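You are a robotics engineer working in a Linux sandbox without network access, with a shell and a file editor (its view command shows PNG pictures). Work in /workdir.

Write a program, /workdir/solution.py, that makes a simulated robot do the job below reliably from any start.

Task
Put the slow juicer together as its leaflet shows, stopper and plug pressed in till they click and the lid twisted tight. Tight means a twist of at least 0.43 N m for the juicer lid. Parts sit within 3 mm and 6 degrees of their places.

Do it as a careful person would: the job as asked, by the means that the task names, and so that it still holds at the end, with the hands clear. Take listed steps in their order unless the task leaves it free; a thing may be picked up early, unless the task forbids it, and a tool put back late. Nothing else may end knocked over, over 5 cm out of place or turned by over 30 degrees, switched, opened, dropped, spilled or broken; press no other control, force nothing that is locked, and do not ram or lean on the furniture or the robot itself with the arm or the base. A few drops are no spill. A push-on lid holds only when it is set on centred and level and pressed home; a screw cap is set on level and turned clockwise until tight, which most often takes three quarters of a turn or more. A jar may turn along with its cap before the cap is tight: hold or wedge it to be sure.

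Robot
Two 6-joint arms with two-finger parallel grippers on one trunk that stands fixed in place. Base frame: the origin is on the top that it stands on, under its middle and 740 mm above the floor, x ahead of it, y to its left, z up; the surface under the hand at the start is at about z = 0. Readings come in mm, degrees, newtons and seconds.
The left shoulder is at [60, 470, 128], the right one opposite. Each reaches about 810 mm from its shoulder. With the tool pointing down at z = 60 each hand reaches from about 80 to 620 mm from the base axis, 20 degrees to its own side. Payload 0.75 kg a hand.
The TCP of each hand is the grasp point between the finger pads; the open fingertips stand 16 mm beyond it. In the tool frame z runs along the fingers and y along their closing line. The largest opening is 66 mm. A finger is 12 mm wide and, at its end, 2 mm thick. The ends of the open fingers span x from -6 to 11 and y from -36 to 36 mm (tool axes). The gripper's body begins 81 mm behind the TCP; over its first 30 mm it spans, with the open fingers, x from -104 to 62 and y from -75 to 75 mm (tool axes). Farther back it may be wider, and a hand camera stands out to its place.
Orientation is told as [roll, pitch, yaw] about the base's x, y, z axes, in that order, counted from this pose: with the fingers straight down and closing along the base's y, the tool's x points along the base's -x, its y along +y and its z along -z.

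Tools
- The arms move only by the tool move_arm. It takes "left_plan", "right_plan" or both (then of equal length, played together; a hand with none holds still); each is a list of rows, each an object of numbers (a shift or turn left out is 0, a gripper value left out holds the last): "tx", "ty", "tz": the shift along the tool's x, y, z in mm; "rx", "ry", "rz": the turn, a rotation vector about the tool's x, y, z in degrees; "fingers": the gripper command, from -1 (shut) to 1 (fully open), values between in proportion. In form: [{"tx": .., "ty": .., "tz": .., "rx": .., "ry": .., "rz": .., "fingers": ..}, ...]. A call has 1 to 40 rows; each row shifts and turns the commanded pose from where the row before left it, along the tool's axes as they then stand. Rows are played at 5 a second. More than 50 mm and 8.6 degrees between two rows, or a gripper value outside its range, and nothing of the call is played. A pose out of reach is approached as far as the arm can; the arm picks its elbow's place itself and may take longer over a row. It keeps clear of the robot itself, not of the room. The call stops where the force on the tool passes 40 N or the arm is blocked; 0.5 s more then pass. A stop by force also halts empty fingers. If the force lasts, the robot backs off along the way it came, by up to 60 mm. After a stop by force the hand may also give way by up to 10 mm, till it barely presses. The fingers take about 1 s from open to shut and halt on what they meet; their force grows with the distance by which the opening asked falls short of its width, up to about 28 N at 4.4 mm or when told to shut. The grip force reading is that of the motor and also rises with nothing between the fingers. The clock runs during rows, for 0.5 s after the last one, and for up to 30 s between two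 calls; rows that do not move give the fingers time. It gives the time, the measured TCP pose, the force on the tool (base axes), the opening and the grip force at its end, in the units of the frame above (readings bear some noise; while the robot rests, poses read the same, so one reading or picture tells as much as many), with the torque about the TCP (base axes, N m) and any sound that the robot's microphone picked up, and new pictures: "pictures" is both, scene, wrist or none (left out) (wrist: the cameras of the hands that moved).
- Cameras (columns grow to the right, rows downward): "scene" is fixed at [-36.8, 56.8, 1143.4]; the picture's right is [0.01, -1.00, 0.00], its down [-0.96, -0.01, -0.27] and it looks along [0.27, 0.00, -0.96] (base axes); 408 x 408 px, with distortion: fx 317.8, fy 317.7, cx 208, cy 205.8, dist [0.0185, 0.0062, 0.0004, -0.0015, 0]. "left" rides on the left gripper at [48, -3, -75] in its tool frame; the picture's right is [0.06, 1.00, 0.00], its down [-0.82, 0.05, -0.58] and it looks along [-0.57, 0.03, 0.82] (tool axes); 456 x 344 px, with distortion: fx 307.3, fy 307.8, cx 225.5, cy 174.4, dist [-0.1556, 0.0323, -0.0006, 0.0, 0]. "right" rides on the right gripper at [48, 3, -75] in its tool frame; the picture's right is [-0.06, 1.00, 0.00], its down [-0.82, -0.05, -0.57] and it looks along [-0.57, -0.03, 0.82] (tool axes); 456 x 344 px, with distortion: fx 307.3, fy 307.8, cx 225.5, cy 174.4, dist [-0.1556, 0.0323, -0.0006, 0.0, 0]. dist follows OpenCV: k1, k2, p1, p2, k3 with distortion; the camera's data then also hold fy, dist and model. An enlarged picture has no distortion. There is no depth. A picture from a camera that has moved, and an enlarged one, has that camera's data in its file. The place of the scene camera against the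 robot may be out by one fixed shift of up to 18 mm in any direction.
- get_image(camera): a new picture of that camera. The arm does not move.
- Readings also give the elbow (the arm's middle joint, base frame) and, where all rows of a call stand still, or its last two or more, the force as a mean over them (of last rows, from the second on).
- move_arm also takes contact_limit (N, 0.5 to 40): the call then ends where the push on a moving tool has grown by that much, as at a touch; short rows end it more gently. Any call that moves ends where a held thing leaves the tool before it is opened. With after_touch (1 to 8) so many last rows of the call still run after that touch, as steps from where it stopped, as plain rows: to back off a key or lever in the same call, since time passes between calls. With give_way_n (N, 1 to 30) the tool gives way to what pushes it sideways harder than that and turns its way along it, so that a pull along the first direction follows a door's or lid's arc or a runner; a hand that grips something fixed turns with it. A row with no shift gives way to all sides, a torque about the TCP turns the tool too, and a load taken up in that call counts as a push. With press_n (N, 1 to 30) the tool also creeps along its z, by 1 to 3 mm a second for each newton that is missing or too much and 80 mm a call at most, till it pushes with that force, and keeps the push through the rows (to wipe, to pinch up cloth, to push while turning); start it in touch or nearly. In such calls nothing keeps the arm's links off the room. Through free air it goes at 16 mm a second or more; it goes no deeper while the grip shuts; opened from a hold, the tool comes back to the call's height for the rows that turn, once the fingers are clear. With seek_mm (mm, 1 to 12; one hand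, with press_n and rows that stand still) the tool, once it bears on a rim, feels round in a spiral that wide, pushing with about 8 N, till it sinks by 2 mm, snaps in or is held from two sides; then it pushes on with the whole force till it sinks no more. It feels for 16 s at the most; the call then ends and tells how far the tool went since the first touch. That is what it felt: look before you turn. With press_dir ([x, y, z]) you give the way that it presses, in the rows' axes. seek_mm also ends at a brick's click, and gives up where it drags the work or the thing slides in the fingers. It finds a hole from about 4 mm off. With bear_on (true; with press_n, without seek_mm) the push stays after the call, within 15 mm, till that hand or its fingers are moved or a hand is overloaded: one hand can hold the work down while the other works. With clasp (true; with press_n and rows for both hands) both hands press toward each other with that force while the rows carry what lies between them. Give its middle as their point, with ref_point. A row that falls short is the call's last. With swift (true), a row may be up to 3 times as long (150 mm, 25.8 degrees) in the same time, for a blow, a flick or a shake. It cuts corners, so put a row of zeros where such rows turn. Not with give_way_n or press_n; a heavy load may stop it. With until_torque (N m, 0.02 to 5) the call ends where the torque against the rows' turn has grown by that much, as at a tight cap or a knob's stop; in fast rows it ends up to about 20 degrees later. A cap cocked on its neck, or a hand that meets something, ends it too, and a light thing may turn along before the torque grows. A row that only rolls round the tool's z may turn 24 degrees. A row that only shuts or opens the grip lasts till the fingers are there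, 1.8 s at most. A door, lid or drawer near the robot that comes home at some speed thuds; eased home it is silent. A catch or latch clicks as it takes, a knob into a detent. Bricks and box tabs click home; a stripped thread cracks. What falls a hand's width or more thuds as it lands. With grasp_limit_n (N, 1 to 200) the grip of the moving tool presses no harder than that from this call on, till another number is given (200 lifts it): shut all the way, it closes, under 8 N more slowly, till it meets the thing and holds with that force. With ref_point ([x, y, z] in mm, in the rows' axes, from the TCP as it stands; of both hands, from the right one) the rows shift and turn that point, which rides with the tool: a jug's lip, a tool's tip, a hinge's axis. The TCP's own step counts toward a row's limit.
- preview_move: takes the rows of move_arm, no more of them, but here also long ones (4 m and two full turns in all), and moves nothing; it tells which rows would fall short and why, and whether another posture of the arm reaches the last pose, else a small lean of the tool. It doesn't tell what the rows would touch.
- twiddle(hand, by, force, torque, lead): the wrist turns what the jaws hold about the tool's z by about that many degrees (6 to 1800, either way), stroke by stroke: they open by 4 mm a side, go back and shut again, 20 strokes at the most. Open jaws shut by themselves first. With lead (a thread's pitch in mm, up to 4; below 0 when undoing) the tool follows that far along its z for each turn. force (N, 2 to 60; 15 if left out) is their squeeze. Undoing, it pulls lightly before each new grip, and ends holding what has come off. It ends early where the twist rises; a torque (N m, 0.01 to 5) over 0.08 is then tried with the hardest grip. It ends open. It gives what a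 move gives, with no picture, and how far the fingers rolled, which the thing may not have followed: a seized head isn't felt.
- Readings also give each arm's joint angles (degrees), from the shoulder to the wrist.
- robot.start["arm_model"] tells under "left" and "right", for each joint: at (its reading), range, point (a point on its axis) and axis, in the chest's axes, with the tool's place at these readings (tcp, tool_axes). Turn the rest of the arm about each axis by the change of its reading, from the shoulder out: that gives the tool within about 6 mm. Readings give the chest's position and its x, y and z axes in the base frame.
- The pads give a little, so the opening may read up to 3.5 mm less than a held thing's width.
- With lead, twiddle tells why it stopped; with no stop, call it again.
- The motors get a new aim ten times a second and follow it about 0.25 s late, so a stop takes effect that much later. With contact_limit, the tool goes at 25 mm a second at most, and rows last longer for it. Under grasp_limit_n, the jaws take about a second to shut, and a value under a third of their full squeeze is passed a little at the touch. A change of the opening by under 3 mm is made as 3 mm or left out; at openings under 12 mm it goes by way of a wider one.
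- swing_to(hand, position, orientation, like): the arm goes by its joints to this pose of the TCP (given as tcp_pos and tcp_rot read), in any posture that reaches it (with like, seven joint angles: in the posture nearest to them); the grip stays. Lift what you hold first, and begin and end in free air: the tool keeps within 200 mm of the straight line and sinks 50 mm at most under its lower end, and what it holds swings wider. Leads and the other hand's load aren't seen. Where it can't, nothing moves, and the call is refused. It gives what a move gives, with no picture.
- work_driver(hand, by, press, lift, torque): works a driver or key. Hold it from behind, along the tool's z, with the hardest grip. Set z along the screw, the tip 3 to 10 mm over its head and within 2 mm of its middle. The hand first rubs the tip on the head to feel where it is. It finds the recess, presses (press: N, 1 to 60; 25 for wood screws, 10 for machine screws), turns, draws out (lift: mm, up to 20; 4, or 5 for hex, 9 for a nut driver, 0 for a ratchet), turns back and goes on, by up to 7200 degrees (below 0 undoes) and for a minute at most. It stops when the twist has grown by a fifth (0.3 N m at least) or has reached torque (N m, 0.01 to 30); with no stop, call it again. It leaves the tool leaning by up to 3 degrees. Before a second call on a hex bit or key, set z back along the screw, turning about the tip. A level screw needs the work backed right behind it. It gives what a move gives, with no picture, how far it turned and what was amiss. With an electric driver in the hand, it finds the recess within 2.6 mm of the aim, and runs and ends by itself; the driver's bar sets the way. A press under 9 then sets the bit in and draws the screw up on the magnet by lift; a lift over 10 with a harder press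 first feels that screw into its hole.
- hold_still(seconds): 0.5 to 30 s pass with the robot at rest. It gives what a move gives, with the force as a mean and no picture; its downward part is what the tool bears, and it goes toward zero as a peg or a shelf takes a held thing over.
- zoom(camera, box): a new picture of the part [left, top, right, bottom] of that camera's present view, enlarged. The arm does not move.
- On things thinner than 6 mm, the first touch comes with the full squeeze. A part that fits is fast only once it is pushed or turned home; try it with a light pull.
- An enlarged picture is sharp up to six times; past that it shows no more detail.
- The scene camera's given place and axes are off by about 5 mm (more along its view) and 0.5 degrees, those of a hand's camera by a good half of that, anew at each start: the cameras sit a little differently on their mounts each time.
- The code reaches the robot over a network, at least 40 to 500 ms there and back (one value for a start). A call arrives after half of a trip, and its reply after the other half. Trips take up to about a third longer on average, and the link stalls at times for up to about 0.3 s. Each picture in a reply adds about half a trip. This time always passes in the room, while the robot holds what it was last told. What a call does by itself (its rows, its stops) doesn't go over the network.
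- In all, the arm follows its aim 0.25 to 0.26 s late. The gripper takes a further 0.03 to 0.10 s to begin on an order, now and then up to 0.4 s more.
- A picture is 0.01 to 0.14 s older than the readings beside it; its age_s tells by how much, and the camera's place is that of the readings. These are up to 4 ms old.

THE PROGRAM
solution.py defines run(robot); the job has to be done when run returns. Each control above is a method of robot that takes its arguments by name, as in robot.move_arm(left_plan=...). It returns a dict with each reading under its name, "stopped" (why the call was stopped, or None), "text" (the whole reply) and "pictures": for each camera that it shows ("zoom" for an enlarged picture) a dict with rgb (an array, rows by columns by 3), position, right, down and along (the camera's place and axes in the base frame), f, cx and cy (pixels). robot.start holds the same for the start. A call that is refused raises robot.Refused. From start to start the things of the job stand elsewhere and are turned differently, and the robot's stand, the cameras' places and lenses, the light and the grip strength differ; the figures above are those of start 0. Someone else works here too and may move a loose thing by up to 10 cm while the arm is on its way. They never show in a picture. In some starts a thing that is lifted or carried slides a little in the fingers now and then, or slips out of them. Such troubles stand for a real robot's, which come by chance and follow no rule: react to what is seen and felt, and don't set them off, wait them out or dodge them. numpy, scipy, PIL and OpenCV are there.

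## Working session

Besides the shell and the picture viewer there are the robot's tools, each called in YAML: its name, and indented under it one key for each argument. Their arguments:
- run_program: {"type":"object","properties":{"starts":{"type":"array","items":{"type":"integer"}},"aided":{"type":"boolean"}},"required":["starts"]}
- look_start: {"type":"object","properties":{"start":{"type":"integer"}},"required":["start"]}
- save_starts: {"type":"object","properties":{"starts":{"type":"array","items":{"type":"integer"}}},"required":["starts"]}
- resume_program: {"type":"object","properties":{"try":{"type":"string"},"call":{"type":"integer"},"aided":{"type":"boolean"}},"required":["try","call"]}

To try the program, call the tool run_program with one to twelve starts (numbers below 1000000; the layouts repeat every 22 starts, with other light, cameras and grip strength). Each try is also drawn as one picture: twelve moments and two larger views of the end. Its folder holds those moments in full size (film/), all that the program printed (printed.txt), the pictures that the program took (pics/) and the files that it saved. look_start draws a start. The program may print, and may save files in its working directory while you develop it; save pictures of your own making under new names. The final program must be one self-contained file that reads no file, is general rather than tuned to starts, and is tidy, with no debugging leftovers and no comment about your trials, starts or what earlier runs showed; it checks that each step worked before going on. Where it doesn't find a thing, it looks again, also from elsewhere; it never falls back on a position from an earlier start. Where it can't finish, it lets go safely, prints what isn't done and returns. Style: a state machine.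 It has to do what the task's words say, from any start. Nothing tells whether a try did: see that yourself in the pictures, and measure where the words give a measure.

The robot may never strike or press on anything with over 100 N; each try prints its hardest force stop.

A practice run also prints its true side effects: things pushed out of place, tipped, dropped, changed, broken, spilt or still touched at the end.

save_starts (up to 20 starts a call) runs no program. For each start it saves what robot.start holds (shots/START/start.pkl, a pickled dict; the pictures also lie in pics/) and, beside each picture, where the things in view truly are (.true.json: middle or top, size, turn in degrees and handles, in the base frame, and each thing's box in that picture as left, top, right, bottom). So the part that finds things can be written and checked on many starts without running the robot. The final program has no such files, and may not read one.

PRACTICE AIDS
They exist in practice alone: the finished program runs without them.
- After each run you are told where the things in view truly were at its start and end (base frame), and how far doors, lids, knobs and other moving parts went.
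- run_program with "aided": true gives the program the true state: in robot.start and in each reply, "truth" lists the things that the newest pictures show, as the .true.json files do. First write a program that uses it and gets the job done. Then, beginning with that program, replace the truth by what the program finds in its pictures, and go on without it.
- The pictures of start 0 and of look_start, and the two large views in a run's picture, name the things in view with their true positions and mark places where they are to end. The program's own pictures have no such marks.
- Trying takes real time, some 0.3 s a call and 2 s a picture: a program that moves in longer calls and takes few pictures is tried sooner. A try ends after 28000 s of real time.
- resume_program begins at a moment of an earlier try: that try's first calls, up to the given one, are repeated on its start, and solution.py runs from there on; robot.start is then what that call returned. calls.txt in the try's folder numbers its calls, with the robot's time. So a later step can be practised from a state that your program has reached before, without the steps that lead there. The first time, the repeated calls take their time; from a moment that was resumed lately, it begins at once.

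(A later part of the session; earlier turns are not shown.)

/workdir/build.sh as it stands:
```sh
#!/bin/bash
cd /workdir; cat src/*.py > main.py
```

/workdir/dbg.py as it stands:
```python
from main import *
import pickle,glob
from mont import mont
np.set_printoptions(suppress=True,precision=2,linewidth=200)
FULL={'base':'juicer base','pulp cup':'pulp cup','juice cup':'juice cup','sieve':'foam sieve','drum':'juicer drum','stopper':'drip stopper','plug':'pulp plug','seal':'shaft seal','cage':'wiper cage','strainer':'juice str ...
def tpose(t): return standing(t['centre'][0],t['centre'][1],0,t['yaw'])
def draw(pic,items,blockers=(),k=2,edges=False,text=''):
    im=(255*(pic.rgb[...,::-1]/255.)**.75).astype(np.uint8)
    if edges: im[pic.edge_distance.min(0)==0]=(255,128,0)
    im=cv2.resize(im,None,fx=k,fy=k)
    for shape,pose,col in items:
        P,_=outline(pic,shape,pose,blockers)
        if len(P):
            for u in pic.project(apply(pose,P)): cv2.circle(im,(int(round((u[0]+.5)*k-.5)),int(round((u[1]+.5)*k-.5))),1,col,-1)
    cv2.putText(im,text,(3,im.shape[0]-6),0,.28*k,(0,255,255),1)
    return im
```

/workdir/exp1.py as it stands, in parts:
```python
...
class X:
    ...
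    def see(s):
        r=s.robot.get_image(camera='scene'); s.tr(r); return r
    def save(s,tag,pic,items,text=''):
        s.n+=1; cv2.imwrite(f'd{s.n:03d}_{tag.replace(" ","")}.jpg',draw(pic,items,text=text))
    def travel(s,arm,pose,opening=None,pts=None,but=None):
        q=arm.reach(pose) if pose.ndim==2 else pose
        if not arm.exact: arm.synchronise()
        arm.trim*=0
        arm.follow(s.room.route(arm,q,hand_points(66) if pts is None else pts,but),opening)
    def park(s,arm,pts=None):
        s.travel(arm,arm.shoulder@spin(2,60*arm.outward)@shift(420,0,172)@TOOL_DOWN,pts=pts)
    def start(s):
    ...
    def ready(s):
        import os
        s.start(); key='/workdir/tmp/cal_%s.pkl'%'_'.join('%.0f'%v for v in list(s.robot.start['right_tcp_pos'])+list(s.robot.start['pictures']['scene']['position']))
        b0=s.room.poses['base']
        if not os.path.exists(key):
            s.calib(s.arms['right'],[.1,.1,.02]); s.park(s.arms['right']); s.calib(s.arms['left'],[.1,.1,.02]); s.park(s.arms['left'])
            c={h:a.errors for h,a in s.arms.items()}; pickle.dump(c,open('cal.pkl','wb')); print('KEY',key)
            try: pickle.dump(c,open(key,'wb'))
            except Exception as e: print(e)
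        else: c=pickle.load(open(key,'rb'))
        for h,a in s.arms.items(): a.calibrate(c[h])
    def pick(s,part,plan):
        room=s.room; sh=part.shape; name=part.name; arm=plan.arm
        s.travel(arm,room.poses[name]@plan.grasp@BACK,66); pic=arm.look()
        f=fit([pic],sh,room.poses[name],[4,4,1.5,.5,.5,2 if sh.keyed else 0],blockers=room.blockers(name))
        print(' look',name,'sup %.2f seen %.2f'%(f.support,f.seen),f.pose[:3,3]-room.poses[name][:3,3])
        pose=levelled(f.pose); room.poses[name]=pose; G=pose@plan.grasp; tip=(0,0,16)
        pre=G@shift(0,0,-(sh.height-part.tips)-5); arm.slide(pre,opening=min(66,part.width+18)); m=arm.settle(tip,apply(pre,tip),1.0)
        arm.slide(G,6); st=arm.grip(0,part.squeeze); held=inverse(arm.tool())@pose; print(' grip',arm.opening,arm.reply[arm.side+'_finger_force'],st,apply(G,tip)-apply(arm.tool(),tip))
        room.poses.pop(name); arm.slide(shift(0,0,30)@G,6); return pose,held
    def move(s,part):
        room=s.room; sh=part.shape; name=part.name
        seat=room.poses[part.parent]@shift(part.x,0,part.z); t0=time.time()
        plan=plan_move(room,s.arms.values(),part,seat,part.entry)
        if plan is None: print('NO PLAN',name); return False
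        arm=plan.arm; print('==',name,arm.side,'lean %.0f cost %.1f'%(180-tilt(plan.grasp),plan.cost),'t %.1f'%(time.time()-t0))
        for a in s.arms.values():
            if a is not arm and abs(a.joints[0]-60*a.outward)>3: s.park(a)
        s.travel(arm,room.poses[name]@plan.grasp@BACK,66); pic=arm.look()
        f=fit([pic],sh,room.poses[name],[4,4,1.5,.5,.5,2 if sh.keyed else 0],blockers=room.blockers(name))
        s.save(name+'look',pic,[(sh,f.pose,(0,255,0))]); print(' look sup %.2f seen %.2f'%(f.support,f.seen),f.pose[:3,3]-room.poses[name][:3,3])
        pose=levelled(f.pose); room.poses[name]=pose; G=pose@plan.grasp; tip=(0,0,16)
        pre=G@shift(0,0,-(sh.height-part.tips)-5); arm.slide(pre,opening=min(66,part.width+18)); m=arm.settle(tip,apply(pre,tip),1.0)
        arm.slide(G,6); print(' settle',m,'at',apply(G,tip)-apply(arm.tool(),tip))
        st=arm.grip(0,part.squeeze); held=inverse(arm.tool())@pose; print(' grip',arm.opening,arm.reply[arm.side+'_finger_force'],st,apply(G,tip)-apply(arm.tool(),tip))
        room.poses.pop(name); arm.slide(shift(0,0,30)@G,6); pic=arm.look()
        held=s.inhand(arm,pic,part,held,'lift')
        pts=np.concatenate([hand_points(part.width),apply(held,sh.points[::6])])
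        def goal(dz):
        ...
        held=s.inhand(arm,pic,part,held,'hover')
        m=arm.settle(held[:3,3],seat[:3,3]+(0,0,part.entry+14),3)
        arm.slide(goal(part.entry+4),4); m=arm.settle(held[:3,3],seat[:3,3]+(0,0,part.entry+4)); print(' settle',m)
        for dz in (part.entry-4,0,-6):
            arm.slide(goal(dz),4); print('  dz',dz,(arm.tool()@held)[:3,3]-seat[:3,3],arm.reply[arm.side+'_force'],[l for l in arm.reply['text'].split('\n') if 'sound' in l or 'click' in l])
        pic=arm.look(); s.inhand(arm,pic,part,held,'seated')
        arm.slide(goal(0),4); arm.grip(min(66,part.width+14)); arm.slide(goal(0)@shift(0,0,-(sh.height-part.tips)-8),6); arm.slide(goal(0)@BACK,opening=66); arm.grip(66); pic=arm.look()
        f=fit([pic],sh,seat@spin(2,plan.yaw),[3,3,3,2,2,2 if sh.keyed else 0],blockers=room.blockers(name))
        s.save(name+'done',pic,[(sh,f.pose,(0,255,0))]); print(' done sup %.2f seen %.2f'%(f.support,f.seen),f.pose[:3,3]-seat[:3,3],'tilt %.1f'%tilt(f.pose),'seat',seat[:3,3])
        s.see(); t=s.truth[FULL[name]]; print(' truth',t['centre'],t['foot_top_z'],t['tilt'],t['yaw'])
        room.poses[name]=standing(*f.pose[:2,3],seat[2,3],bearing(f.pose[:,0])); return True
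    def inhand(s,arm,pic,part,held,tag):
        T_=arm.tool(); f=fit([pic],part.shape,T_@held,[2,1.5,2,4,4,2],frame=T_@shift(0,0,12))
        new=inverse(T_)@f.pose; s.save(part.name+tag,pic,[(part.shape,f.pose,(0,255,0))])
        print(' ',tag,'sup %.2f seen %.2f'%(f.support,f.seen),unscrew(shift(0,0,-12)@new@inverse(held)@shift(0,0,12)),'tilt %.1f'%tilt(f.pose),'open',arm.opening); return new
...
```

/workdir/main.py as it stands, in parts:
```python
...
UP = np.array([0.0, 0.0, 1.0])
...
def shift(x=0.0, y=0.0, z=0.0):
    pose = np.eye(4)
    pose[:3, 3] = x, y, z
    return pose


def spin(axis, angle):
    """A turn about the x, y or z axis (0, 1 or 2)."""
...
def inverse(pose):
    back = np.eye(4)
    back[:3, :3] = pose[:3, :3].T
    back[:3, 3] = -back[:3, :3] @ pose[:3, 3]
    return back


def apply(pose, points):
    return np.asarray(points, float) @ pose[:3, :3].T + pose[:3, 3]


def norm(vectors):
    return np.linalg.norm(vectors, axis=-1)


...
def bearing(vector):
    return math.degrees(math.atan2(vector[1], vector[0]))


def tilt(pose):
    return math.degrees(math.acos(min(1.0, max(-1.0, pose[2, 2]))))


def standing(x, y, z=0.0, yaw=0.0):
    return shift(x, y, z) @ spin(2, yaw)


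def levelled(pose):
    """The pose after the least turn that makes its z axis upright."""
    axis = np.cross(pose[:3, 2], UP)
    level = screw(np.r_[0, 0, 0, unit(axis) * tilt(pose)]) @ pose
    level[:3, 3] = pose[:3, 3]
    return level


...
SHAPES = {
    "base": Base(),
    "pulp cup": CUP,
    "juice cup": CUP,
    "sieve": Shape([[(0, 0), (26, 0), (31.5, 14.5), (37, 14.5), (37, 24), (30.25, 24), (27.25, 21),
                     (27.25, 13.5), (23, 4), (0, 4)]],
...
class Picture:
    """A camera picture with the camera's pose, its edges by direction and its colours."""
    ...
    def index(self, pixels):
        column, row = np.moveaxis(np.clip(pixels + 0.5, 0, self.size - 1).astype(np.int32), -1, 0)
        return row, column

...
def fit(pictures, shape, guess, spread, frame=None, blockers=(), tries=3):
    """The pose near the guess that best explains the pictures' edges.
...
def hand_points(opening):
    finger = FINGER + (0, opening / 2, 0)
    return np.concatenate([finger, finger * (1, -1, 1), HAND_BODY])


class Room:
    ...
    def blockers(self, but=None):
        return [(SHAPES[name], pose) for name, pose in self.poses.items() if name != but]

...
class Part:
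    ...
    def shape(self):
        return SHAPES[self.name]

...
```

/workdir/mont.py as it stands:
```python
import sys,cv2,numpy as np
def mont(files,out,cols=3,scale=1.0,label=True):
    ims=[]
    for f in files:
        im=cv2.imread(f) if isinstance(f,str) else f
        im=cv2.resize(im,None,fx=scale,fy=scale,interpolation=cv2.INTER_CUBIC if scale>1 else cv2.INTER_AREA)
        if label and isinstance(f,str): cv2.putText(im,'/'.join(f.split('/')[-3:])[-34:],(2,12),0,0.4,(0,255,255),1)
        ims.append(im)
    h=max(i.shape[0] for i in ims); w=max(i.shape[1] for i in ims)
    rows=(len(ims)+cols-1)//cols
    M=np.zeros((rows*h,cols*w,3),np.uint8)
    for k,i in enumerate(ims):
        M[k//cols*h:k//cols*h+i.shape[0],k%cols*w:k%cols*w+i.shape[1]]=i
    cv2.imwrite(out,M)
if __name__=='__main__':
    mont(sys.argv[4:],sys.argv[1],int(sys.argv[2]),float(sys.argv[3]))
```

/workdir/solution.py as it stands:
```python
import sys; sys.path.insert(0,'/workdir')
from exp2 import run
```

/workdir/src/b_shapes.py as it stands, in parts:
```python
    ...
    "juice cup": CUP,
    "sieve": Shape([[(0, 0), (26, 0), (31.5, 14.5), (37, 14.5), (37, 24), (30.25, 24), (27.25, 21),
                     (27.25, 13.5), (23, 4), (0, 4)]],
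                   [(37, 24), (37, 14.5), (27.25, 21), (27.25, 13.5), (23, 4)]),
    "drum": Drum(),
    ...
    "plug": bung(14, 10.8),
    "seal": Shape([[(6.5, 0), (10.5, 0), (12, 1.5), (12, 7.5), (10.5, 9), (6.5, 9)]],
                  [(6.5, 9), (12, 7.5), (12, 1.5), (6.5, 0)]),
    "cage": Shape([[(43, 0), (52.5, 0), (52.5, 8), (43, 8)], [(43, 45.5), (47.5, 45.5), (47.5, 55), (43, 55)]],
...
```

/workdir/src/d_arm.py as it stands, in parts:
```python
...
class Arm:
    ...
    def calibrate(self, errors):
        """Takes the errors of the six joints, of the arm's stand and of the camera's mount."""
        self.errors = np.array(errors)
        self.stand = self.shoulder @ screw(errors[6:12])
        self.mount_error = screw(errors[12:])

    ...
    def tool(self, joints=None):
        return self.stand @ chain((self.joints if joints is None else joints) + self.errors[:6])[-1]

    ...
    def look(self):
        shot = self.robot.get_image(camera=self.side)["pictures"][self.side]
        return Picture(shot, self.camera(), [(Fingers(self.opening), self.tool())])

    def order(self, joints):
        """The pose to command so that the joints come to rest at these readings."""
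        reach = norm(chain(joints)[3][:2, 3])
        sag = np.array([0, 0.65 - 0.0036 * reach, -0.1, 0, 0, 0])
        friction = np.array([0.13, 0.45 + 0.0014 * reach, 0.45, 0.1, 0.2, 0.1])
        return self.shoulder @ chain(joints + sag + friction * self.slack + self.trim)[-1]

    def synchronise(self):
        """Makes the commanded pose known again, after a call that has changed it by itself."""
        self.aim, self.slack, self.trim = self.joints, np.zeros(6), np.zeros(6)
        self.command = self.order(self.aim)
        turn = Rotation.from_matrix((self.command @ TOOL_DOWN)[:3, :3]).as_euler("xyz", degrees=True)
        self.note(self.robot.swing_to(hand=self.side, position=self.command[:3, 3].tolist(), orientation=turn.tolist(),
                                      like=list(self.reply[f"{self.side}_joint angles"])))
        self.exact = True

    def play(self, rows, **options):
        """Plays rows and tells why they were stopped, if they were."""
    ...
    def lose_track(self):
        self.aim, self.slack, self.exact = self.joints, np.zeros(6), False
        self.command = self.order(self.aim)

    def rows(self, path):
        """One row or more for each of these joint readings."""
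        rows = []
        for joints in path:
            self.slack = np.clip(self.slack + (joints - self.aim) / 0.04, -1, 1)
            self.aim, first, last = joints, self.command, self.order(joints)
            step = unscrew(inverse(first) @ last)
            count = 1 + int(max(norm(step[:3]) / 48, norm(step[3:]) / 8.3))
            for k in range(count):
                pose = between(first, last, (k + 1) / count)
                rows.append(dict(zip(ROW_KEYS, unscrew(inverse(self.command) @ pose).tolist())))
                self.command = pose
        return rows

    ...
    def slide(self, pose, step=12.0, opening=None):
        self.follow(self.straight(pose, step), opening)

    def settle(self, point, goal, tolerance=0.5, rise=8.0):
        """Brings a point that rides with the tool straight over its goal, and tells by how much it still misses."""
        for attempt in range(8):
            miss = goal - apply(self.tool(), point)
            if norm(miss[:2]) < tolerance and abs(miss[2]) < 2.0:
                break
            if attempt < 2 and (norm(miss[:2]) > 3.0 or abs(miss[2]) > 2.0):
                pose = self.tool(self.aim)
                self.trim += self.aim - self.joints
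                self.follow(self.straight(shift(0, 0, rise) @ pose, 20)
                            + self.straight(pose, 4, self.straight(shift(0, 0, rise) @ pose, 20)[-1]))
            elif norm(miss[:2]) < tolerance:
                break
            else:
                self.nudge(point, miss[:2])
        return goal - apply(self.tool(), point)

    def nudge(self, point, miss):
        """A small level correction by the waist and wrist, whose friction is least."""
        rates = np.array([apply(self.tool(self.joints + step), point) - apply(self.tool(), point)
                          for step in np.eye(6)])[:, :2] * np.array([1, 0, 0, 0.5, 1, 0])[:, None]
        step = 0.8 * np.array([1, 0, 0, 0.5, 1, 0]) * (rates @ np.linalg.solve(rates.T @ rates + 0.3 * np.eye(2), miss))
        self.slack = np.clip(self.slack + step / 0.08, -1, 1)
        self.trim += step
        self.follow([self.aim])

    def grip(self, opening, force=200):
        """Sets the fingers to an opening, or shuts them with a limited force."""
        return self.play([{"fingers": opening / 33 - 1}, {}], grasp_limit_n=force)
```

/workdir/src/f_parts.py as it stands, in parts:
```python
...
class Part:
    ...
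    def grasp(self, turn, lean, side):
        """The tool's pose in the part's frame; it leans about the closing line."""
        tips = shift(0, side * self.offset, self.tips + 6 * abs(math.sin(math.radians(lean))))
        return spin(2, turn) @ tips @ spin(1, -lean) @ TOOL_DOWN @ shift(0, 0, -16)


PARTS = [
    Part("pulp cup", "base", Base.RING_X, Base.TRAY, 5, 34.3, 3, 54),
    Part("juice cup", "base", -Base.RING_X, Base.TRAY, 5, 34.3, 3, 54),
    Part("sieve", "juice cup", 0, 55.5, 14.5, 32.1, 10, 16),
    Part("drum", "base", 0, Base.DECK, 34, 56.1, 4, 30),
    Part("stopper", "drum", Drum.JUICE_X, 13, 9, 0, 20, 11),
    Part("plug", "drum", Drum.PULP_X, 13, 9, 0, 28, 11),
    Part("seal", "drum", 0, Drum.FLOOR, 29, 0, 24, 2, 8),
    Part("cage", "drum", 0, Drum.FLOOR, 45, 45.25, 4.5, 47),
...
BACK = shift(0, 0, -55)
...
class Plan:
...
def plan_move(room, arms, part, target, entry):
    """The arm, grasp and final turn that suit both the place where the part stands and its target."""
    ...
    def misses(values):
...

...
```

```bash
cd /workdir; tail -12 runs/013_start0/calls.txt | cut -c1-250; python - <<'EOF'
from dbg import *
o=pickle.load(open('runs/013_start0/side.pkl','rb')); L=[]
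for n,V in o.items():
    for sh,z,C,P in V:
        pic=Picture(z,C); f=fit([pic],SHAPES[n],P,[3,3,3,3,3,0]); im=draw(pic,[(SHAPES[n],f.pose,(0,255,0))],k=1.0 if z['rgb'].shape[0]>380 else 1.2,text=n); L.append(cv2.resize(im,(440,440)))
mont(L,'tmp/a.png',4,1)
EOF
```

```text
141 390.7 s move_arm
142 397.1 s move_arm
143 397.1 s get_image
144 398.9 s move_arm
145 400.5 s move_arm
146 401.4 s move_arm
147 402.4 s move_arm
148 403.4 s move_arm
149 404.8 s move_arm
150 406.2 s move_arm
151 408.0 s move_arm
152 410.5 s move_arm
```

View /workdir/tmp/a.png

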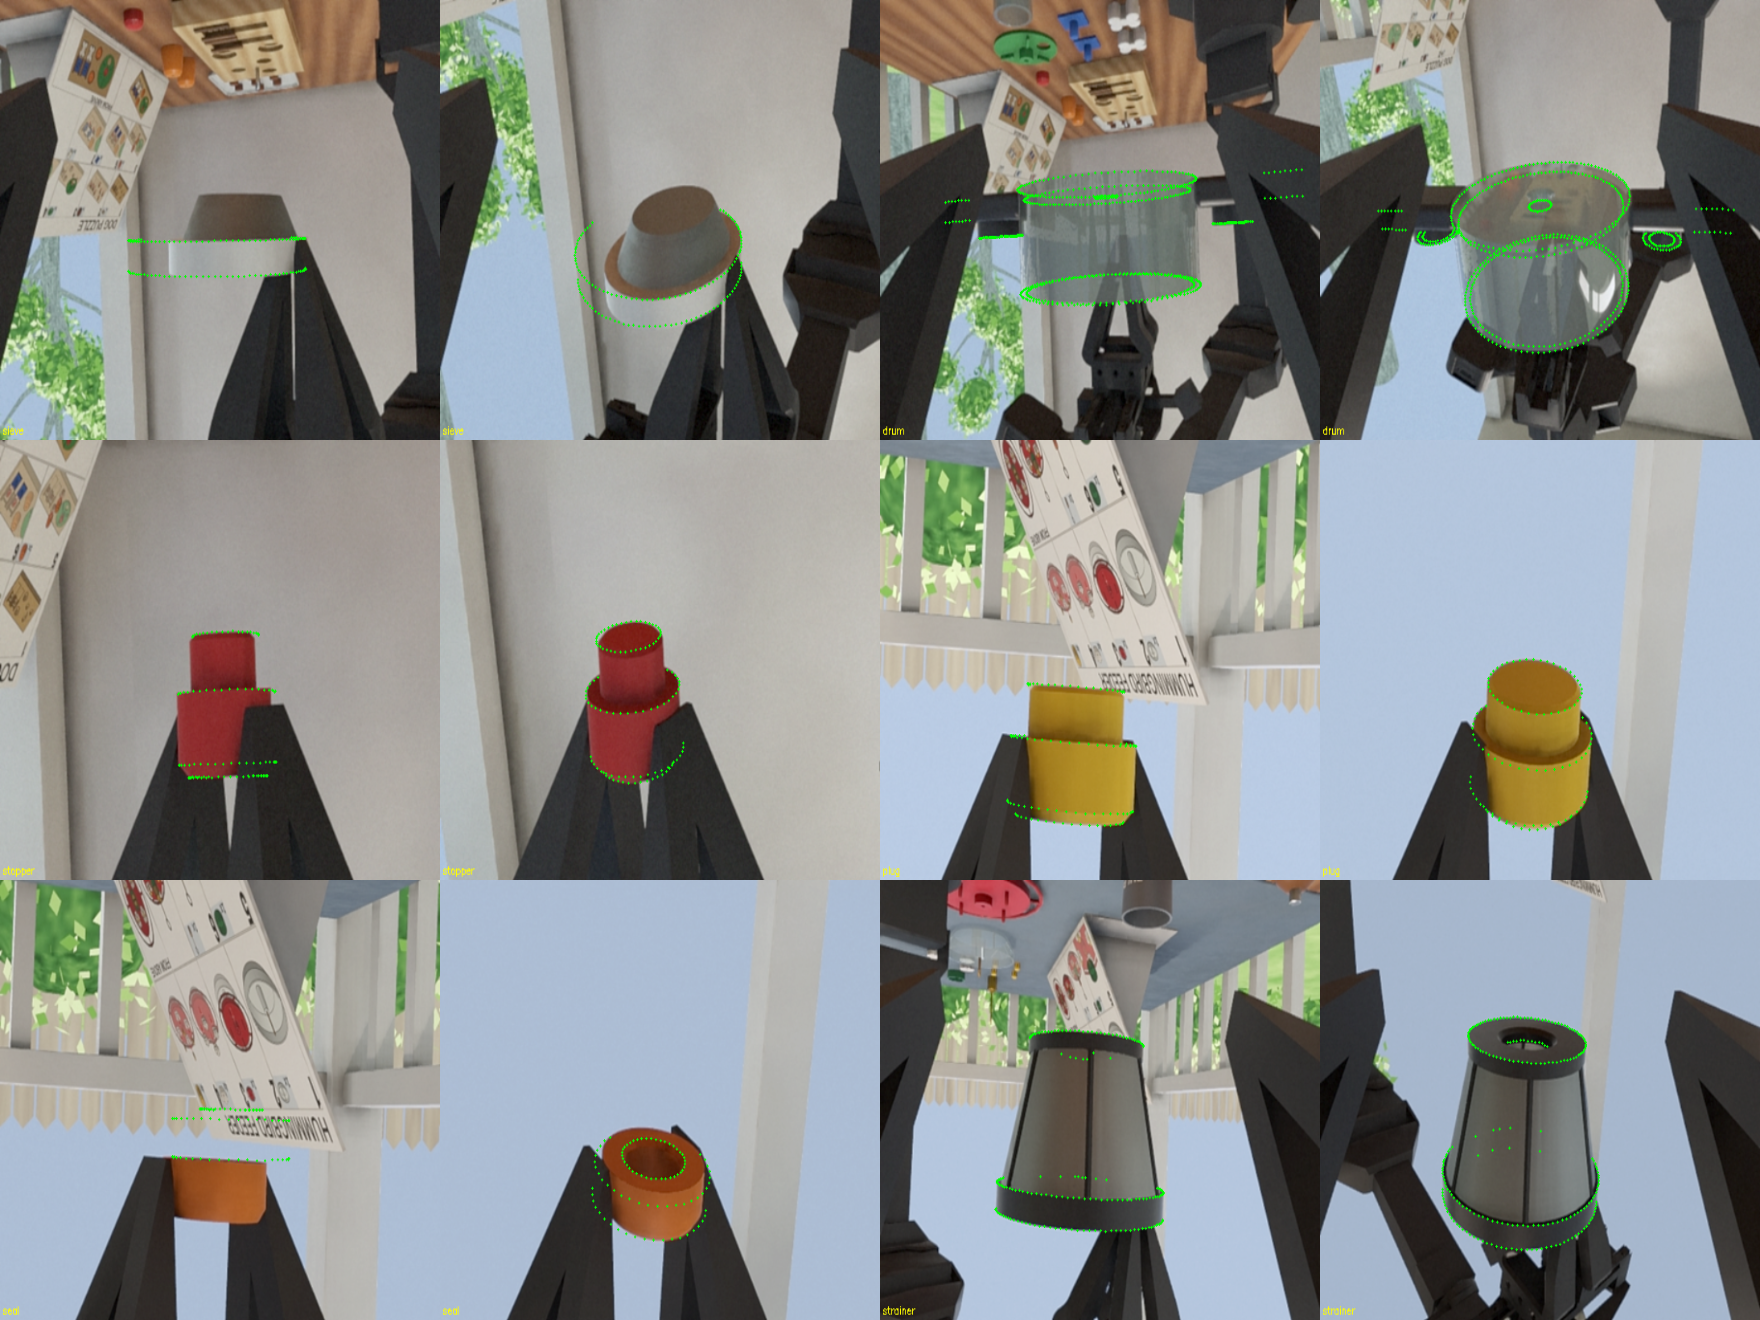

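View /workdir/runs/013_start0/film.png

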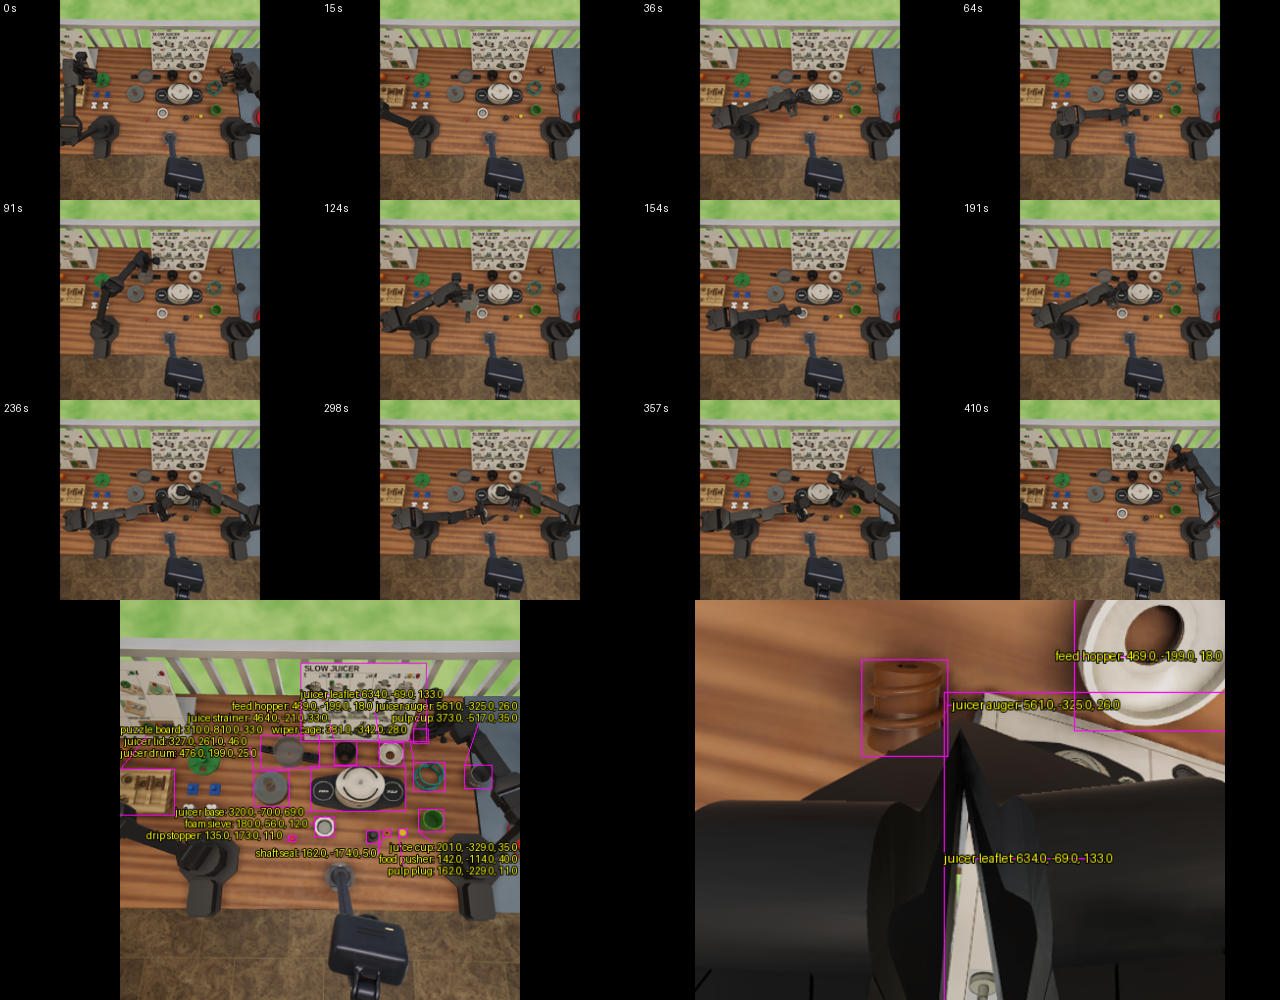

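```bash
cd /workdir
python - <<'EOF'
p='src/b_shapes.py'; s=open(p).read()
s=s.replace("[(0, 0), (26, 0), (31.5, 14.5), (37, 14.5), (37, 24)","[(0, 0), (24.8, 0), (31.4, 14), (37, 14), (37, 24)").replace("[(37, 24), (37, 14.5), (27.25, 21), (27.25, 13.5), (23, 4)]","[(37, 24), (37, 14), (27.25, 21), (27.25, 13.5), (23, 4), (24.8, 0)]")
s=s.replace("[(6.5, 0), (10.5, 0), (12, 1.5), (12, 7.5)","[(6.5, 0), (12, 0), (12, 7.5)").replace("(12, 7.5), (12, 1.5), (6.5, 0)]","(12, 7.5), (12, 0), (6.5, 0)]")
open(p,'w').write(s)
p='src/d_arm.py'; s=open(p).read()
a=s.index("    def settle("); b=s.index("    def nudge(")
s=s[:a]+'''    def steer(self, pose, step=4.0):
        """Slides to a pose from where the tool really is, so that the joints' trailing so far is made up for."""
        self.trim += self.aim - self.joints
        self.aim = self.joints
        self.slide(pose, step)

    def settle(self, pose, point, tolerance=0.5):
        """Brings a point that rides with the tool to where this pose has it, and tells by how much it misses."""
        for attempt in range(9):
            miss = apply(pose, point) - apply(self.tool(), point)
            if attempt < 3 and (norm(miss[:2]) > 2.5 or abs(miss[2]) > 2.5):
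                self.steer(pose)
            elif norm(miss[:2]) > tolerance:
                self.nudge(point, miss[:2])
            else:
                break
        return apply(pose, point) - apply(self.tool(), point)

'''+s[b:]
s=s.replace("(joints - self.aim) / 0.04","(joints - self.aim) / (0.04, 0.15, 0.08, 0.1, 0.08, 0.1)")
s=s.replace("0.45 + 0.0014 * reach, 0.45, 0.1, 0.2, 0.1","0.4 + 0.0013 * reach, 0.4, 0.1, 0.2, 0.1")
s=s.replace("""        self.aim, self.slack, self.exact = self.joints, np.zeros(6), False
        self.command = self.order(self.aim)
""","""        self.aim, self.slack, self.trim = self.joints, np.zeros(6), np.zeros(6)
        self.command, self.exact = self.reading, False
""")
open(p,'w').write(s)
p='src/f_parts.py'; s=open(p).read()
s=s.replace("""0, 55.5, 14.5, 32.1, 10, 16)""","""0, 56, 14, 32.1, 10, 15.5, 3)""").replace("0, 24, 2, 8)","0, 24, 2, 3)")
open(p,'w').write(s)
EOF
cat > exp3.py <<'EOF'
from exp1 import *
def extra(r): return [l for l in r['text'].split('\n') if not l.startswith(('time_s','left_','right_','chest','left j','right j'))],{k:v for k,v in r.items() if not k.startswith(('time_s','left','right','chest','text','pictures','truth'))}
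class Y(X):
    def resume(s,key):
        c=pickle.load(open(key,'rb'))
        for h,a in s.arms.items(): a.calibrate(c[h])
        s.start()
        for n,f in FULL.items():
            if f in s.truth: s.room.poses[n][2,3]=s.truth[f]['foot_top_z'][0]
    def move(s,part):
        room=s.room; sh=part.shape; name=part.name
        seat=room.poses[part.parent]@shift(part.x,0,part.z); t0=time.time()
        plan=plan_move(room,s.arms.values(),part,seat,part.entry)
        if plan is None: print('NO PLAN',name); return False
        arm=plan.arm; print('==',name,arm.side,'lean %.0f cost %.1f'%(180-tilt(plan.grasp),plan.cost),'t %.1f'%(time.time()-t0),arm.reply['time_s'])
        for a in s.arms.values():
            if a is not arm and abs(a.joints[0]-60*a.outward)>3: s.park(a)
        s.travel(arm,room.poses[name]@plan.grasp@BACK,66); pic=arm.look()
        f=fit([pic],sh,room.poses[name],[4,4,1.5,.5,.5,2 if sh.keyed else 0],blockers=room.blockers(name))
        s.save(name+'look',pic,[(sh,f.pose,(0,255,0))]); print(' look sup %.2f seen %.2f'%(f.support,f.seen),f.pose[:3,3]-room.poses[name][:3,3])
        pose=levelled(f.pose); room.poses[name]=pose; G=pose@plan.grasp; tip=(0,0,16)
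        pre=G@shift(0,0,-(sh.height-part.tips)-6); arm.slide(pre@shift(0,0,-8),opening=min(66,part.width+18)); arm.steer(pre); m=arm.settle(pre,tip,1.2)
        arm.steer(G,5); print(' settle',m,'at',apply(G,tip)-apply(arm.tool(),tip),end=' '); print(arm.settle(G,tip,1.2))
        st=arm.grip(0,part.squeeze); held=inverse(arm.tool())@pose; print(' grip',arm.opening,arm.reply[arm.side+'_finger_force'],st,apply(G,tip)-apply(arm.tool(),tip))
        room.poses.pop(name); arm.slide(shift(0,0,30)@G,6); pic=arm.look()
        held=s.inhand(arm,pic,part,held,'lift')
        pts=np.concatenate([hand_points(part.width),apply(held,sh.points[::6])]); yaw=plan.yaw
        def goal(dz,t=0): return shift(0,0,dz)@seat@spin(2,yaw+t)@inverse(held)
        def rep(tag): print('  ',tag,(arm.tool()@held)[:3,3]-seat[:3,3],'tilt %.1f'%tilt(arm.tool()@held),arm.reply[arm.side+'_force'],arm.opening,*[e for e in extra(arm.reply) if e and e!={'stopped':None}]); return (arm.tool()@held)[2,3]-seat[2,3]
        s.travel(arm,goal(part.entry+18),pts=pts); pic=arm.look()
        held=s.inhand(arm,pic,part,held,'hover')
        arm.steer(goal(part.entry+11)); arm.steer(goal(part.entry+4)); m=arm.settle(goal(part.entry+4),held[:3,3]); print(' settle',m)
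        n=1+int((part.entry+4)/13); stuck=False
        for dz in np.linspace(part.entry+4,0,n+1)[1:]:
            arm.steer(goal(dz)); z=rep('dz %.0f'%dz)
            if z>dz+4:
                arm.slide(goal(dz-5),4); z=rep('more')
                if z>dz+4: stuck=True; break
        if not stuck: arm.slide(goal(-5),4); z=rep('down')
        if name=='auger' and z>4:
            for t in range(8,80,8):
                arm.slide(goal(max(z-9,-5),-t),8); z2=rep('turn %d'%t)
                if z2<z-4: yaw-=t; arm.slide(goal(-5),4); z=rep('down'); break
        if name in('stopper','plug'):
            for F in (8,14,20,26):
                arm.play([{}]*10,press_n=F,press_dir=(arm.reading[:3,:3].T@-UP).tolist()); rep('press %d'%F)
                if 'click' in arm.reply['text']: break
            arm.lose_track(); arm.synchronise(); rep('sync')
        pic=arm.look(); s.inhand(arm,pic,part,held,'seated')
        here=arm.tool(); arm.slide(here,4); arm.grip(min(66,part.width+12)); arm.slide(here@shift(0,0,-(sh.height-part.tips)-8),6); arm.slide(here@BACK,opening=66); arm.grip(66); pic=arm.look()
        f=fit([pic],sh,shift(0,0,z)@seat@spin(2,yaw),[3,3,3,2,2,2 if sh.keyed else 0],blockers=room.blockers(name))
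        s.save(name+'done',pic,[(sh,f.pose,(0,255,0))]); print(' done sup %.2f seen %.2f'%(f.support,f.seen),f.pose[:3,3]-seat[:3,3],'tilt %.1f'%tilt(f.pose),'seat',seat[:3,3])
        s.see(); t=s.truth[FULL[name]]; print(' truth',t['centre'],t['foot_top_z'],t['tilt'],t['yaw'],'sieve',s.truth['foam sieve']['centre'])
        room.poses[name]=standing(*f.pose[:2,3],seat[2,3],bearing(f.pose[:,0])) if 'cup' in name else seat; return True
def run(robot):
    x=Y(robot); x.ready()
    for p in PARTS[:11]:
        try: x.move(p)
        except Trouble as e: print('TROUBLE',e); break
    for a in x.arms.values(): x.park(a)
    x.see()
EOF
sed -i 's/exp2/exp3/' solution.py; ./build.sh; python -c "import exp3"
```

```text
(no output)
```

run_program:
  starts: [0,1]
  aided: true

```text
start 0: the program ran to its end; ended at 447 s after 280 calls; force stops 0; side effects: none; picture: runs/014_start0/film.png
truly, at the start (base frame, mm): juicer base middle [320.0, -70.0, 69.0], turned -90.0 degrees; juice cup middle [201.0, -329.0, 35.0], turned 66.0 degrees; pulp cup middle [373.0, -517.0, 35.0], turned -116.0 degrees; foam sieve middle [182.0, 53.0, 12.0], turned 157.0 degrees; juicer drum middle [475.0, 190.0, 25.0], turned -90.0 degrees; shaft seal middle [165.0, -175.0, 5.0], turned 178.0 degrees; wiper cage middle [381.0, -342.0, 28.0], turned -76.0 degrees; juice strainer middle [469.0, -19.0, 33.0], turned -74.0 degrees; juicer auger middle [530.0, -404.0, 35.0], turned 69.0 degrees; feed hopper middle [469.0, -199.0, 18.0], turned -90.0 degrees; food pusher middle [142.0, -114.0, 40.0], turned 36.0 degrees; drip stopper middle [136.0, 168.0, 11.0], turned 76.0 degrees; pulp plug middle [163.0, -227.0, 11.0], turned 69.0 degrees; juicer lid middle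 [327.0, 261.0, 46.0], turned -6.0 degrees; puzzle slider middle [325.0, 480.0, 14.0], turned -90.0 degrees; locking bone middle [235.0, 480.0, 11.0], turned -90.0 degrees
truly, at the end (base frame, mm): juicer base middle [320.0, -70.0, 69.0], turned -90.0 degrees; juice cup middle [319.0, 62.0, 47.0], turned 75.0 degrees; pulp cup middle [319.0, -203.0, 47.0], turned -59.0 degrees; foam sieve middle [327.0, 67.0, 87.0], turned -132.0 degrees; juicer drum middle [320.0, -71.0, 130.0], turned -90.0 degrees; shaft seal middle [165.0, -175.0, 5.0], turned 178.0 degrees; wiper cage middle [321.0, -69.0, 138.0], turned -2.0 degrees; juice strainer middle [321.0, -66.0, 143.0], turned 164.0 degrees; juicer auger middle [320.0, -70.0, 151.0], turned -145.0 degrees; feed hopper middle [469.0, -199.0, 18.0], turned -90.0 degrees; food pusher middle [142.0, -114.0, 40.0], turned 36.0 degrees; drip stopper middle [320.0, 7.0, 130.0], turned 59.0 degrees; pulp plug middle [319.0, -150.0, 130.0], turned 90.0 degrees; juicer lid middle [327.0, 261.0, 46.0], turned -6.0 degrees; feeder leaflet middle [429.0, -950.0, 133.0], turned -90.0 degrees; puzzle board middle [310.0, 810.0, 33.0], turned -90.0 degrees
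1, 11.5, 20.0] 2.7
  seated sup 0.90 seen 0.19 [ 0.1   0.14 -0.85 -0.02  0.18 -0.14] tilt 0.4 open 2.7
 done sup 0.88 seen 0.45 [ 0.74  0.27 -1.3 ] tilt 0.1 seat [320. -70. 110.]
 truth [321.0, -70.0, 138.0] [110.0, 165.0] 0 -2.0 sieve [327.0, 67.0, 87.0]
== strainer right lean 20 cost 6.8 t 0.7 315.9
 look sup 0.93 seen 0.44 [-0.5   0.45 -0.81]
 settle [-0.33 -0.06  0.9 ] at [-1.32 -0.93 -4.64] [ 0.2   0.16 -0.  ]
 grip 4.2 28.0 None [ 0.14 -0.04 -0.37]
  lift sup 0.90 seen 0.21 [ 1.19 -0.02  0.44  1.07 -0.08  1.01] tilt 1.4 open 4.2
  hover sup 0.92 seen 0.22 [ 0.09 -0.01 -0.49 -0.29  0.15 -0.08] tilt 1.2 open 4.2
 settle [-0.3   0.16 -1.72]
   dz 47 [ 0.55  0.55 47.58] tilt 0.1 [9.9, 22.3, 8.2] 4.2
   dz 35 [-0.62  0.3  35.16] tilt 0.2 [7.8, 17.7, 5.3] 4.2
   dz 24 [-0.03  0.38 24.84] tilt 0.2 [8.2, 20.0, 6.8] 4.2
   dz 12 [-0.35 -1.82 10.76] tilt 0.2 [-1.4, -3.0, -6.8] 4.2
   dz 0 [0.72 2.21 5.44] tilt 0.6 [3.1, 6.5, 5.8] 4.2
   more [1.03 3.   1.1 ] tilt 0.9 [2.2, 5.2, 5.3] 4.2
   down [0.83 2.82 0.7 ] tilt 0.8 [1.7, 4.6, 4.2] 4.2
  seated sup 0.97 seen 0.22 [ 0.1   0.21 -0.84 -0.14  0.09 -0.13] tilt 0.6 open 4.2
 done sup 0.92 seen 0.47 [ 0.26  4.22 -0.88] tilt 0.5 seat [320. -70. 110.]
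 truth [321.0, -66.0, 143.0] [110.0, 175.0] 0 164.0 sieve [327.0, 67.0, 87.0]
== auger right lean 20 cost 6.4 t 0.4 381.5
 look sup 0.97 seen 0.59 [ 0.39  0.42 -1.72]
 settle [ 0.09  0.32 -0.86] at [-0.47  1.26  1.74] [-0.42 -0.04  1.59]
 grip 12.9 28.1 None [-0.01 -0.81  1.29]
  lift sup 0.82 seen 0.30 [ 0.9   0.47 -0.61 -0.03 -1.81  0.01] tilt 1.7 open 12.9
  hover sup 0.88 seen 0.31 [ 0.99 -0.19 -3.18  1.64  1.58  0.15] tilt 1.5 open 12.9
 settle [-0.03  0.22 -1.05]
   dz 48 [ 0.8   3.11 48.05] tilt 0.4 [11.5, 22.4, 8.4] 12.9
   dz 36 [ 0.27 -0.25 34.67] tilt 0.2 [10.0, 21.1, 6.7] 12.9
   dz 24 [ 0.9  -0.23 24.29] tilt 0.1 [10.8, 21.4, 5.6] 12.9
   dz 12 [ 0.91  1.54 16.56] tilt 1.2 [11.6, 20.6, 8.2] 12.9
   more [ 0.99  1.66 16.24] tilt 1.5 [9.9, 17.9, 10.4] 12.9
   turn 8 [ 1.13  1.83 16.52] tilt 1.3 [-2.6, -4.9, 5.9] 12.9
   turn 16 [ 1.3   1.26 16.83] tilt 1.2 [-9.0, -15.7, -2.4] 12.9
   turn 24 [ 1.45  1.17 16.71] tilt 1.5 [-9.2, -16.8, -2.9] 12.9
   turn 32 [ 1.65  0.7  16.31] tilt 1.1 [-10.8, -19.7, -2.5] 12.9
   turn 40 [1.48 0.95 8.28] tilt 0.5 [-12.0, -21.7, -10.4] 12.9
   down [ 1.42  0.33 -0.59] tilt 0.7 [14.0, 23.9, 8.7] 12.9
  seated sup 0.88 seen 0.31 [-0.33 -0.01  0.9   0.46  0.58  0.05] tilt 1.2 open 12.9
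TROUBLE the right arm does not reach there

start 1: the program crashed; ended at 284 s after 121 calls; force stops 0; side effects: sj sieve is still touched; picture: runs/014_start1/film.png
truly, at the start (base frame, mm): juicer base middle [320.0, -70.0, 69.0], turned -90.0 degrees; juice cup middle [257.0, -351.0, 35.0], turned -74.0 degrees; pulp cup middle [257.0, -463.0, 35.0], turned 127.0 degrees; foam sieve middle [186.0, -211.0, 12.0], turned -83.0 degrees; juicer drum middle [475.0, 190.0, 25.0], turned -90.0 degrees; shaft seal middle [49.0, 126.0, 5.0], turned -8.0 degrees; wiper cage middle [423.0, -332.0, 28.0], turned -77.0 degrees; juice strainer middle [585.0, -383.0, 33.0], turned 179.0 degrees; juicer auger middle [529.0, -491.0, 35.0], turned 78.0 degrees; feed hopper middle [465.0, -131.0, 18.0], turned -85.0 degrees; food pusher middle [172.0, 96.0, 40.0], turned -153.0 degrees; drip stopper middle [192.0, -138.0, 11.0], turned -83.0 degrees; pulp plug middle [80.0, -243.0, 11.0], turned 125.0 degrees; juicer lid middle [275.0, 244.0, 46.0], turned -86.0 degrees; puzzle slider middle [325.0, 480.0, 14.0], turned -90.0 degrees; puzzle wheel middle [445.0, 535.0, 11.0], turned -90.0 degrees
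truly, at the end (base frame, mm): juicer base middle [320.0, -70.0, 69.0], turned -90.0 degrees; juice cup middle [319.0, 60.0, 47.0], turned -45.0 degrees; pulp cup middle [322.0, -203.0, 47.0], turned -179.0 degrees; foam sieve middle [184.0, -209.0, 37.0], turned -77.0 degrees; juicer drum middle [475.0, 190.0, 25.0], turned -90.0 degrees; shaft seal middle [49.0, 126.0, 5.0], turned -8.0 degrees; wiper cage middle [423.0, -332.0, 28.0], turned -77.0 degrees; juice strainer middle [585.0, -383.0, 33.0], turned 179.0 degrees; juicer auger middle [529.0, -491.0, 35.0], turned 78.0 degrees; feed hopper middle [465.0, -131.0, 18.0], turned -85.0 degrees; food pusher middle [172.0, 96.0, 40.0], turned -153.0 degrees; drip stopper middle [192.0, -138.0, 11.0], turned -83.0 degrees; pulp plug middle [80.0, -243.0, 11.0], turned 125.0 degrees; juicer lid middle [275.0, 244.0, 46.0], turned -86.0 degrees
[-0.58  0.48 -0.89]
 settle [-0.88 -0.07 -0.56] at [-0.07  0.3  -0.04] [-0.07  0.3  -0.04]
 grip 3.4 29.1 None [0.25 0.28 0.17]
  lift sup 0.97 seen 0.27 [ 1.77  1.19 -0.6   0.31 -0.11  1.09] tilt 0.2 open 3.4
  hover sup 0.95 seen 0.27 [-0.14  0.1   0.19 -0.53 -1.05 -0.07] tilt 0.5 open 2.8
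 settle [-0.94 -0.76 -5.87]
   dz 0 [-0.17 -1.96 -0.23] tilt 0.2 [0.1, 0.4, -3.3] 2.8
   down [-0.01 -1.06 -0.36] tilt 0.4 [8.9, 23.7, 10.5] 2.8
  seated sup 0.93 seen 0.27 [-0.06 -0.02 -0.06  0.37  0.03 -0.04] tilt 0.4 open 2.8
 done sup 0.97 seen 0.57 [ 0.31 -1.68 -0.27] tilt 0.2 seat [320.  62.  12.]
 truth [319.0, 60.0, 47.0] [12.0, 82.0] 0 -45.0 sieve [186.0, -211.0, 12.0]
== sieve right lean 30 cost 8.0 t 1.1 269.0
 look sup 0.99 seen 0.57 [-0.33  1.57 -0.47]
 settle [0.44 0.85 0.13] at [ 0.3  -0.32 -0.63] [ 0.3  -0.32 -0.63]
 grip 9.0 2.0 None [ 0.3   0.2  -0.24]
  lift sup 0.40 seen 0.26 [-3.05  0.7   1.92 -5.42 -1.76 -1.8 ] tilt 6.1 open 6.2
Traceback (most recent call last):
  File "/workdir/exp3.py", line 58, in run
    try: x.move(p)
         ~~~~~~^^^
  File "/workdir/exp3.py", line 30, in move
    s.travel(arm,goal(part.entry+18),pts=pts); pic=arm.look()
    ~~~~~~~~^^^^^^^^^^^^^^^^^^^^^^^^^^^^^^^^^
  File "/workdir/exp1.py", line 16, in travel
    arm.follow(s.room.route(arm,q,hand_points(66) if pts is None else pts,but),opening)
               ~~~~~~~~~~~~^^^^^^^^^^^^^^^^^^^^^^^^^^^^^^^^^^^^^^^^^^^^^^^^^^^
  File "/workdir/main.py", line 733, in route
    ups, downs = self.risers(arm, start, points, but), self.risers(arm, goal, points, but)
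                                                       ~~~~~~~~~~~^^^^^^^^^^^^^^^^^^^^^^^^
  File "/workdir/main.py", line 753, in risers
    spare = max(0.0, 28 - self.clearance(arm, path, points, but))
                          ~~~~~~~~~~~~~~^^^^^^^^^^^^^^^^^^^^^^^^
  File "/workdir/main.py", line 724, in clearance
    _, shoulder, elbow, wrist, _, _, tool = arm.frames(joints)
                                            ~~~~~~~~~~^^^^^^^^
  File "/workdir/main.py", line 561, in frames
    return [self.stand @ frame for frame in chain(joints + self.errors[:6])]
                                                  ~~~~~~~^~~~~~~~~~~~~~~~~
TypeError: unsupported operand type(s) for +: 'NoneType' and 'float'
```

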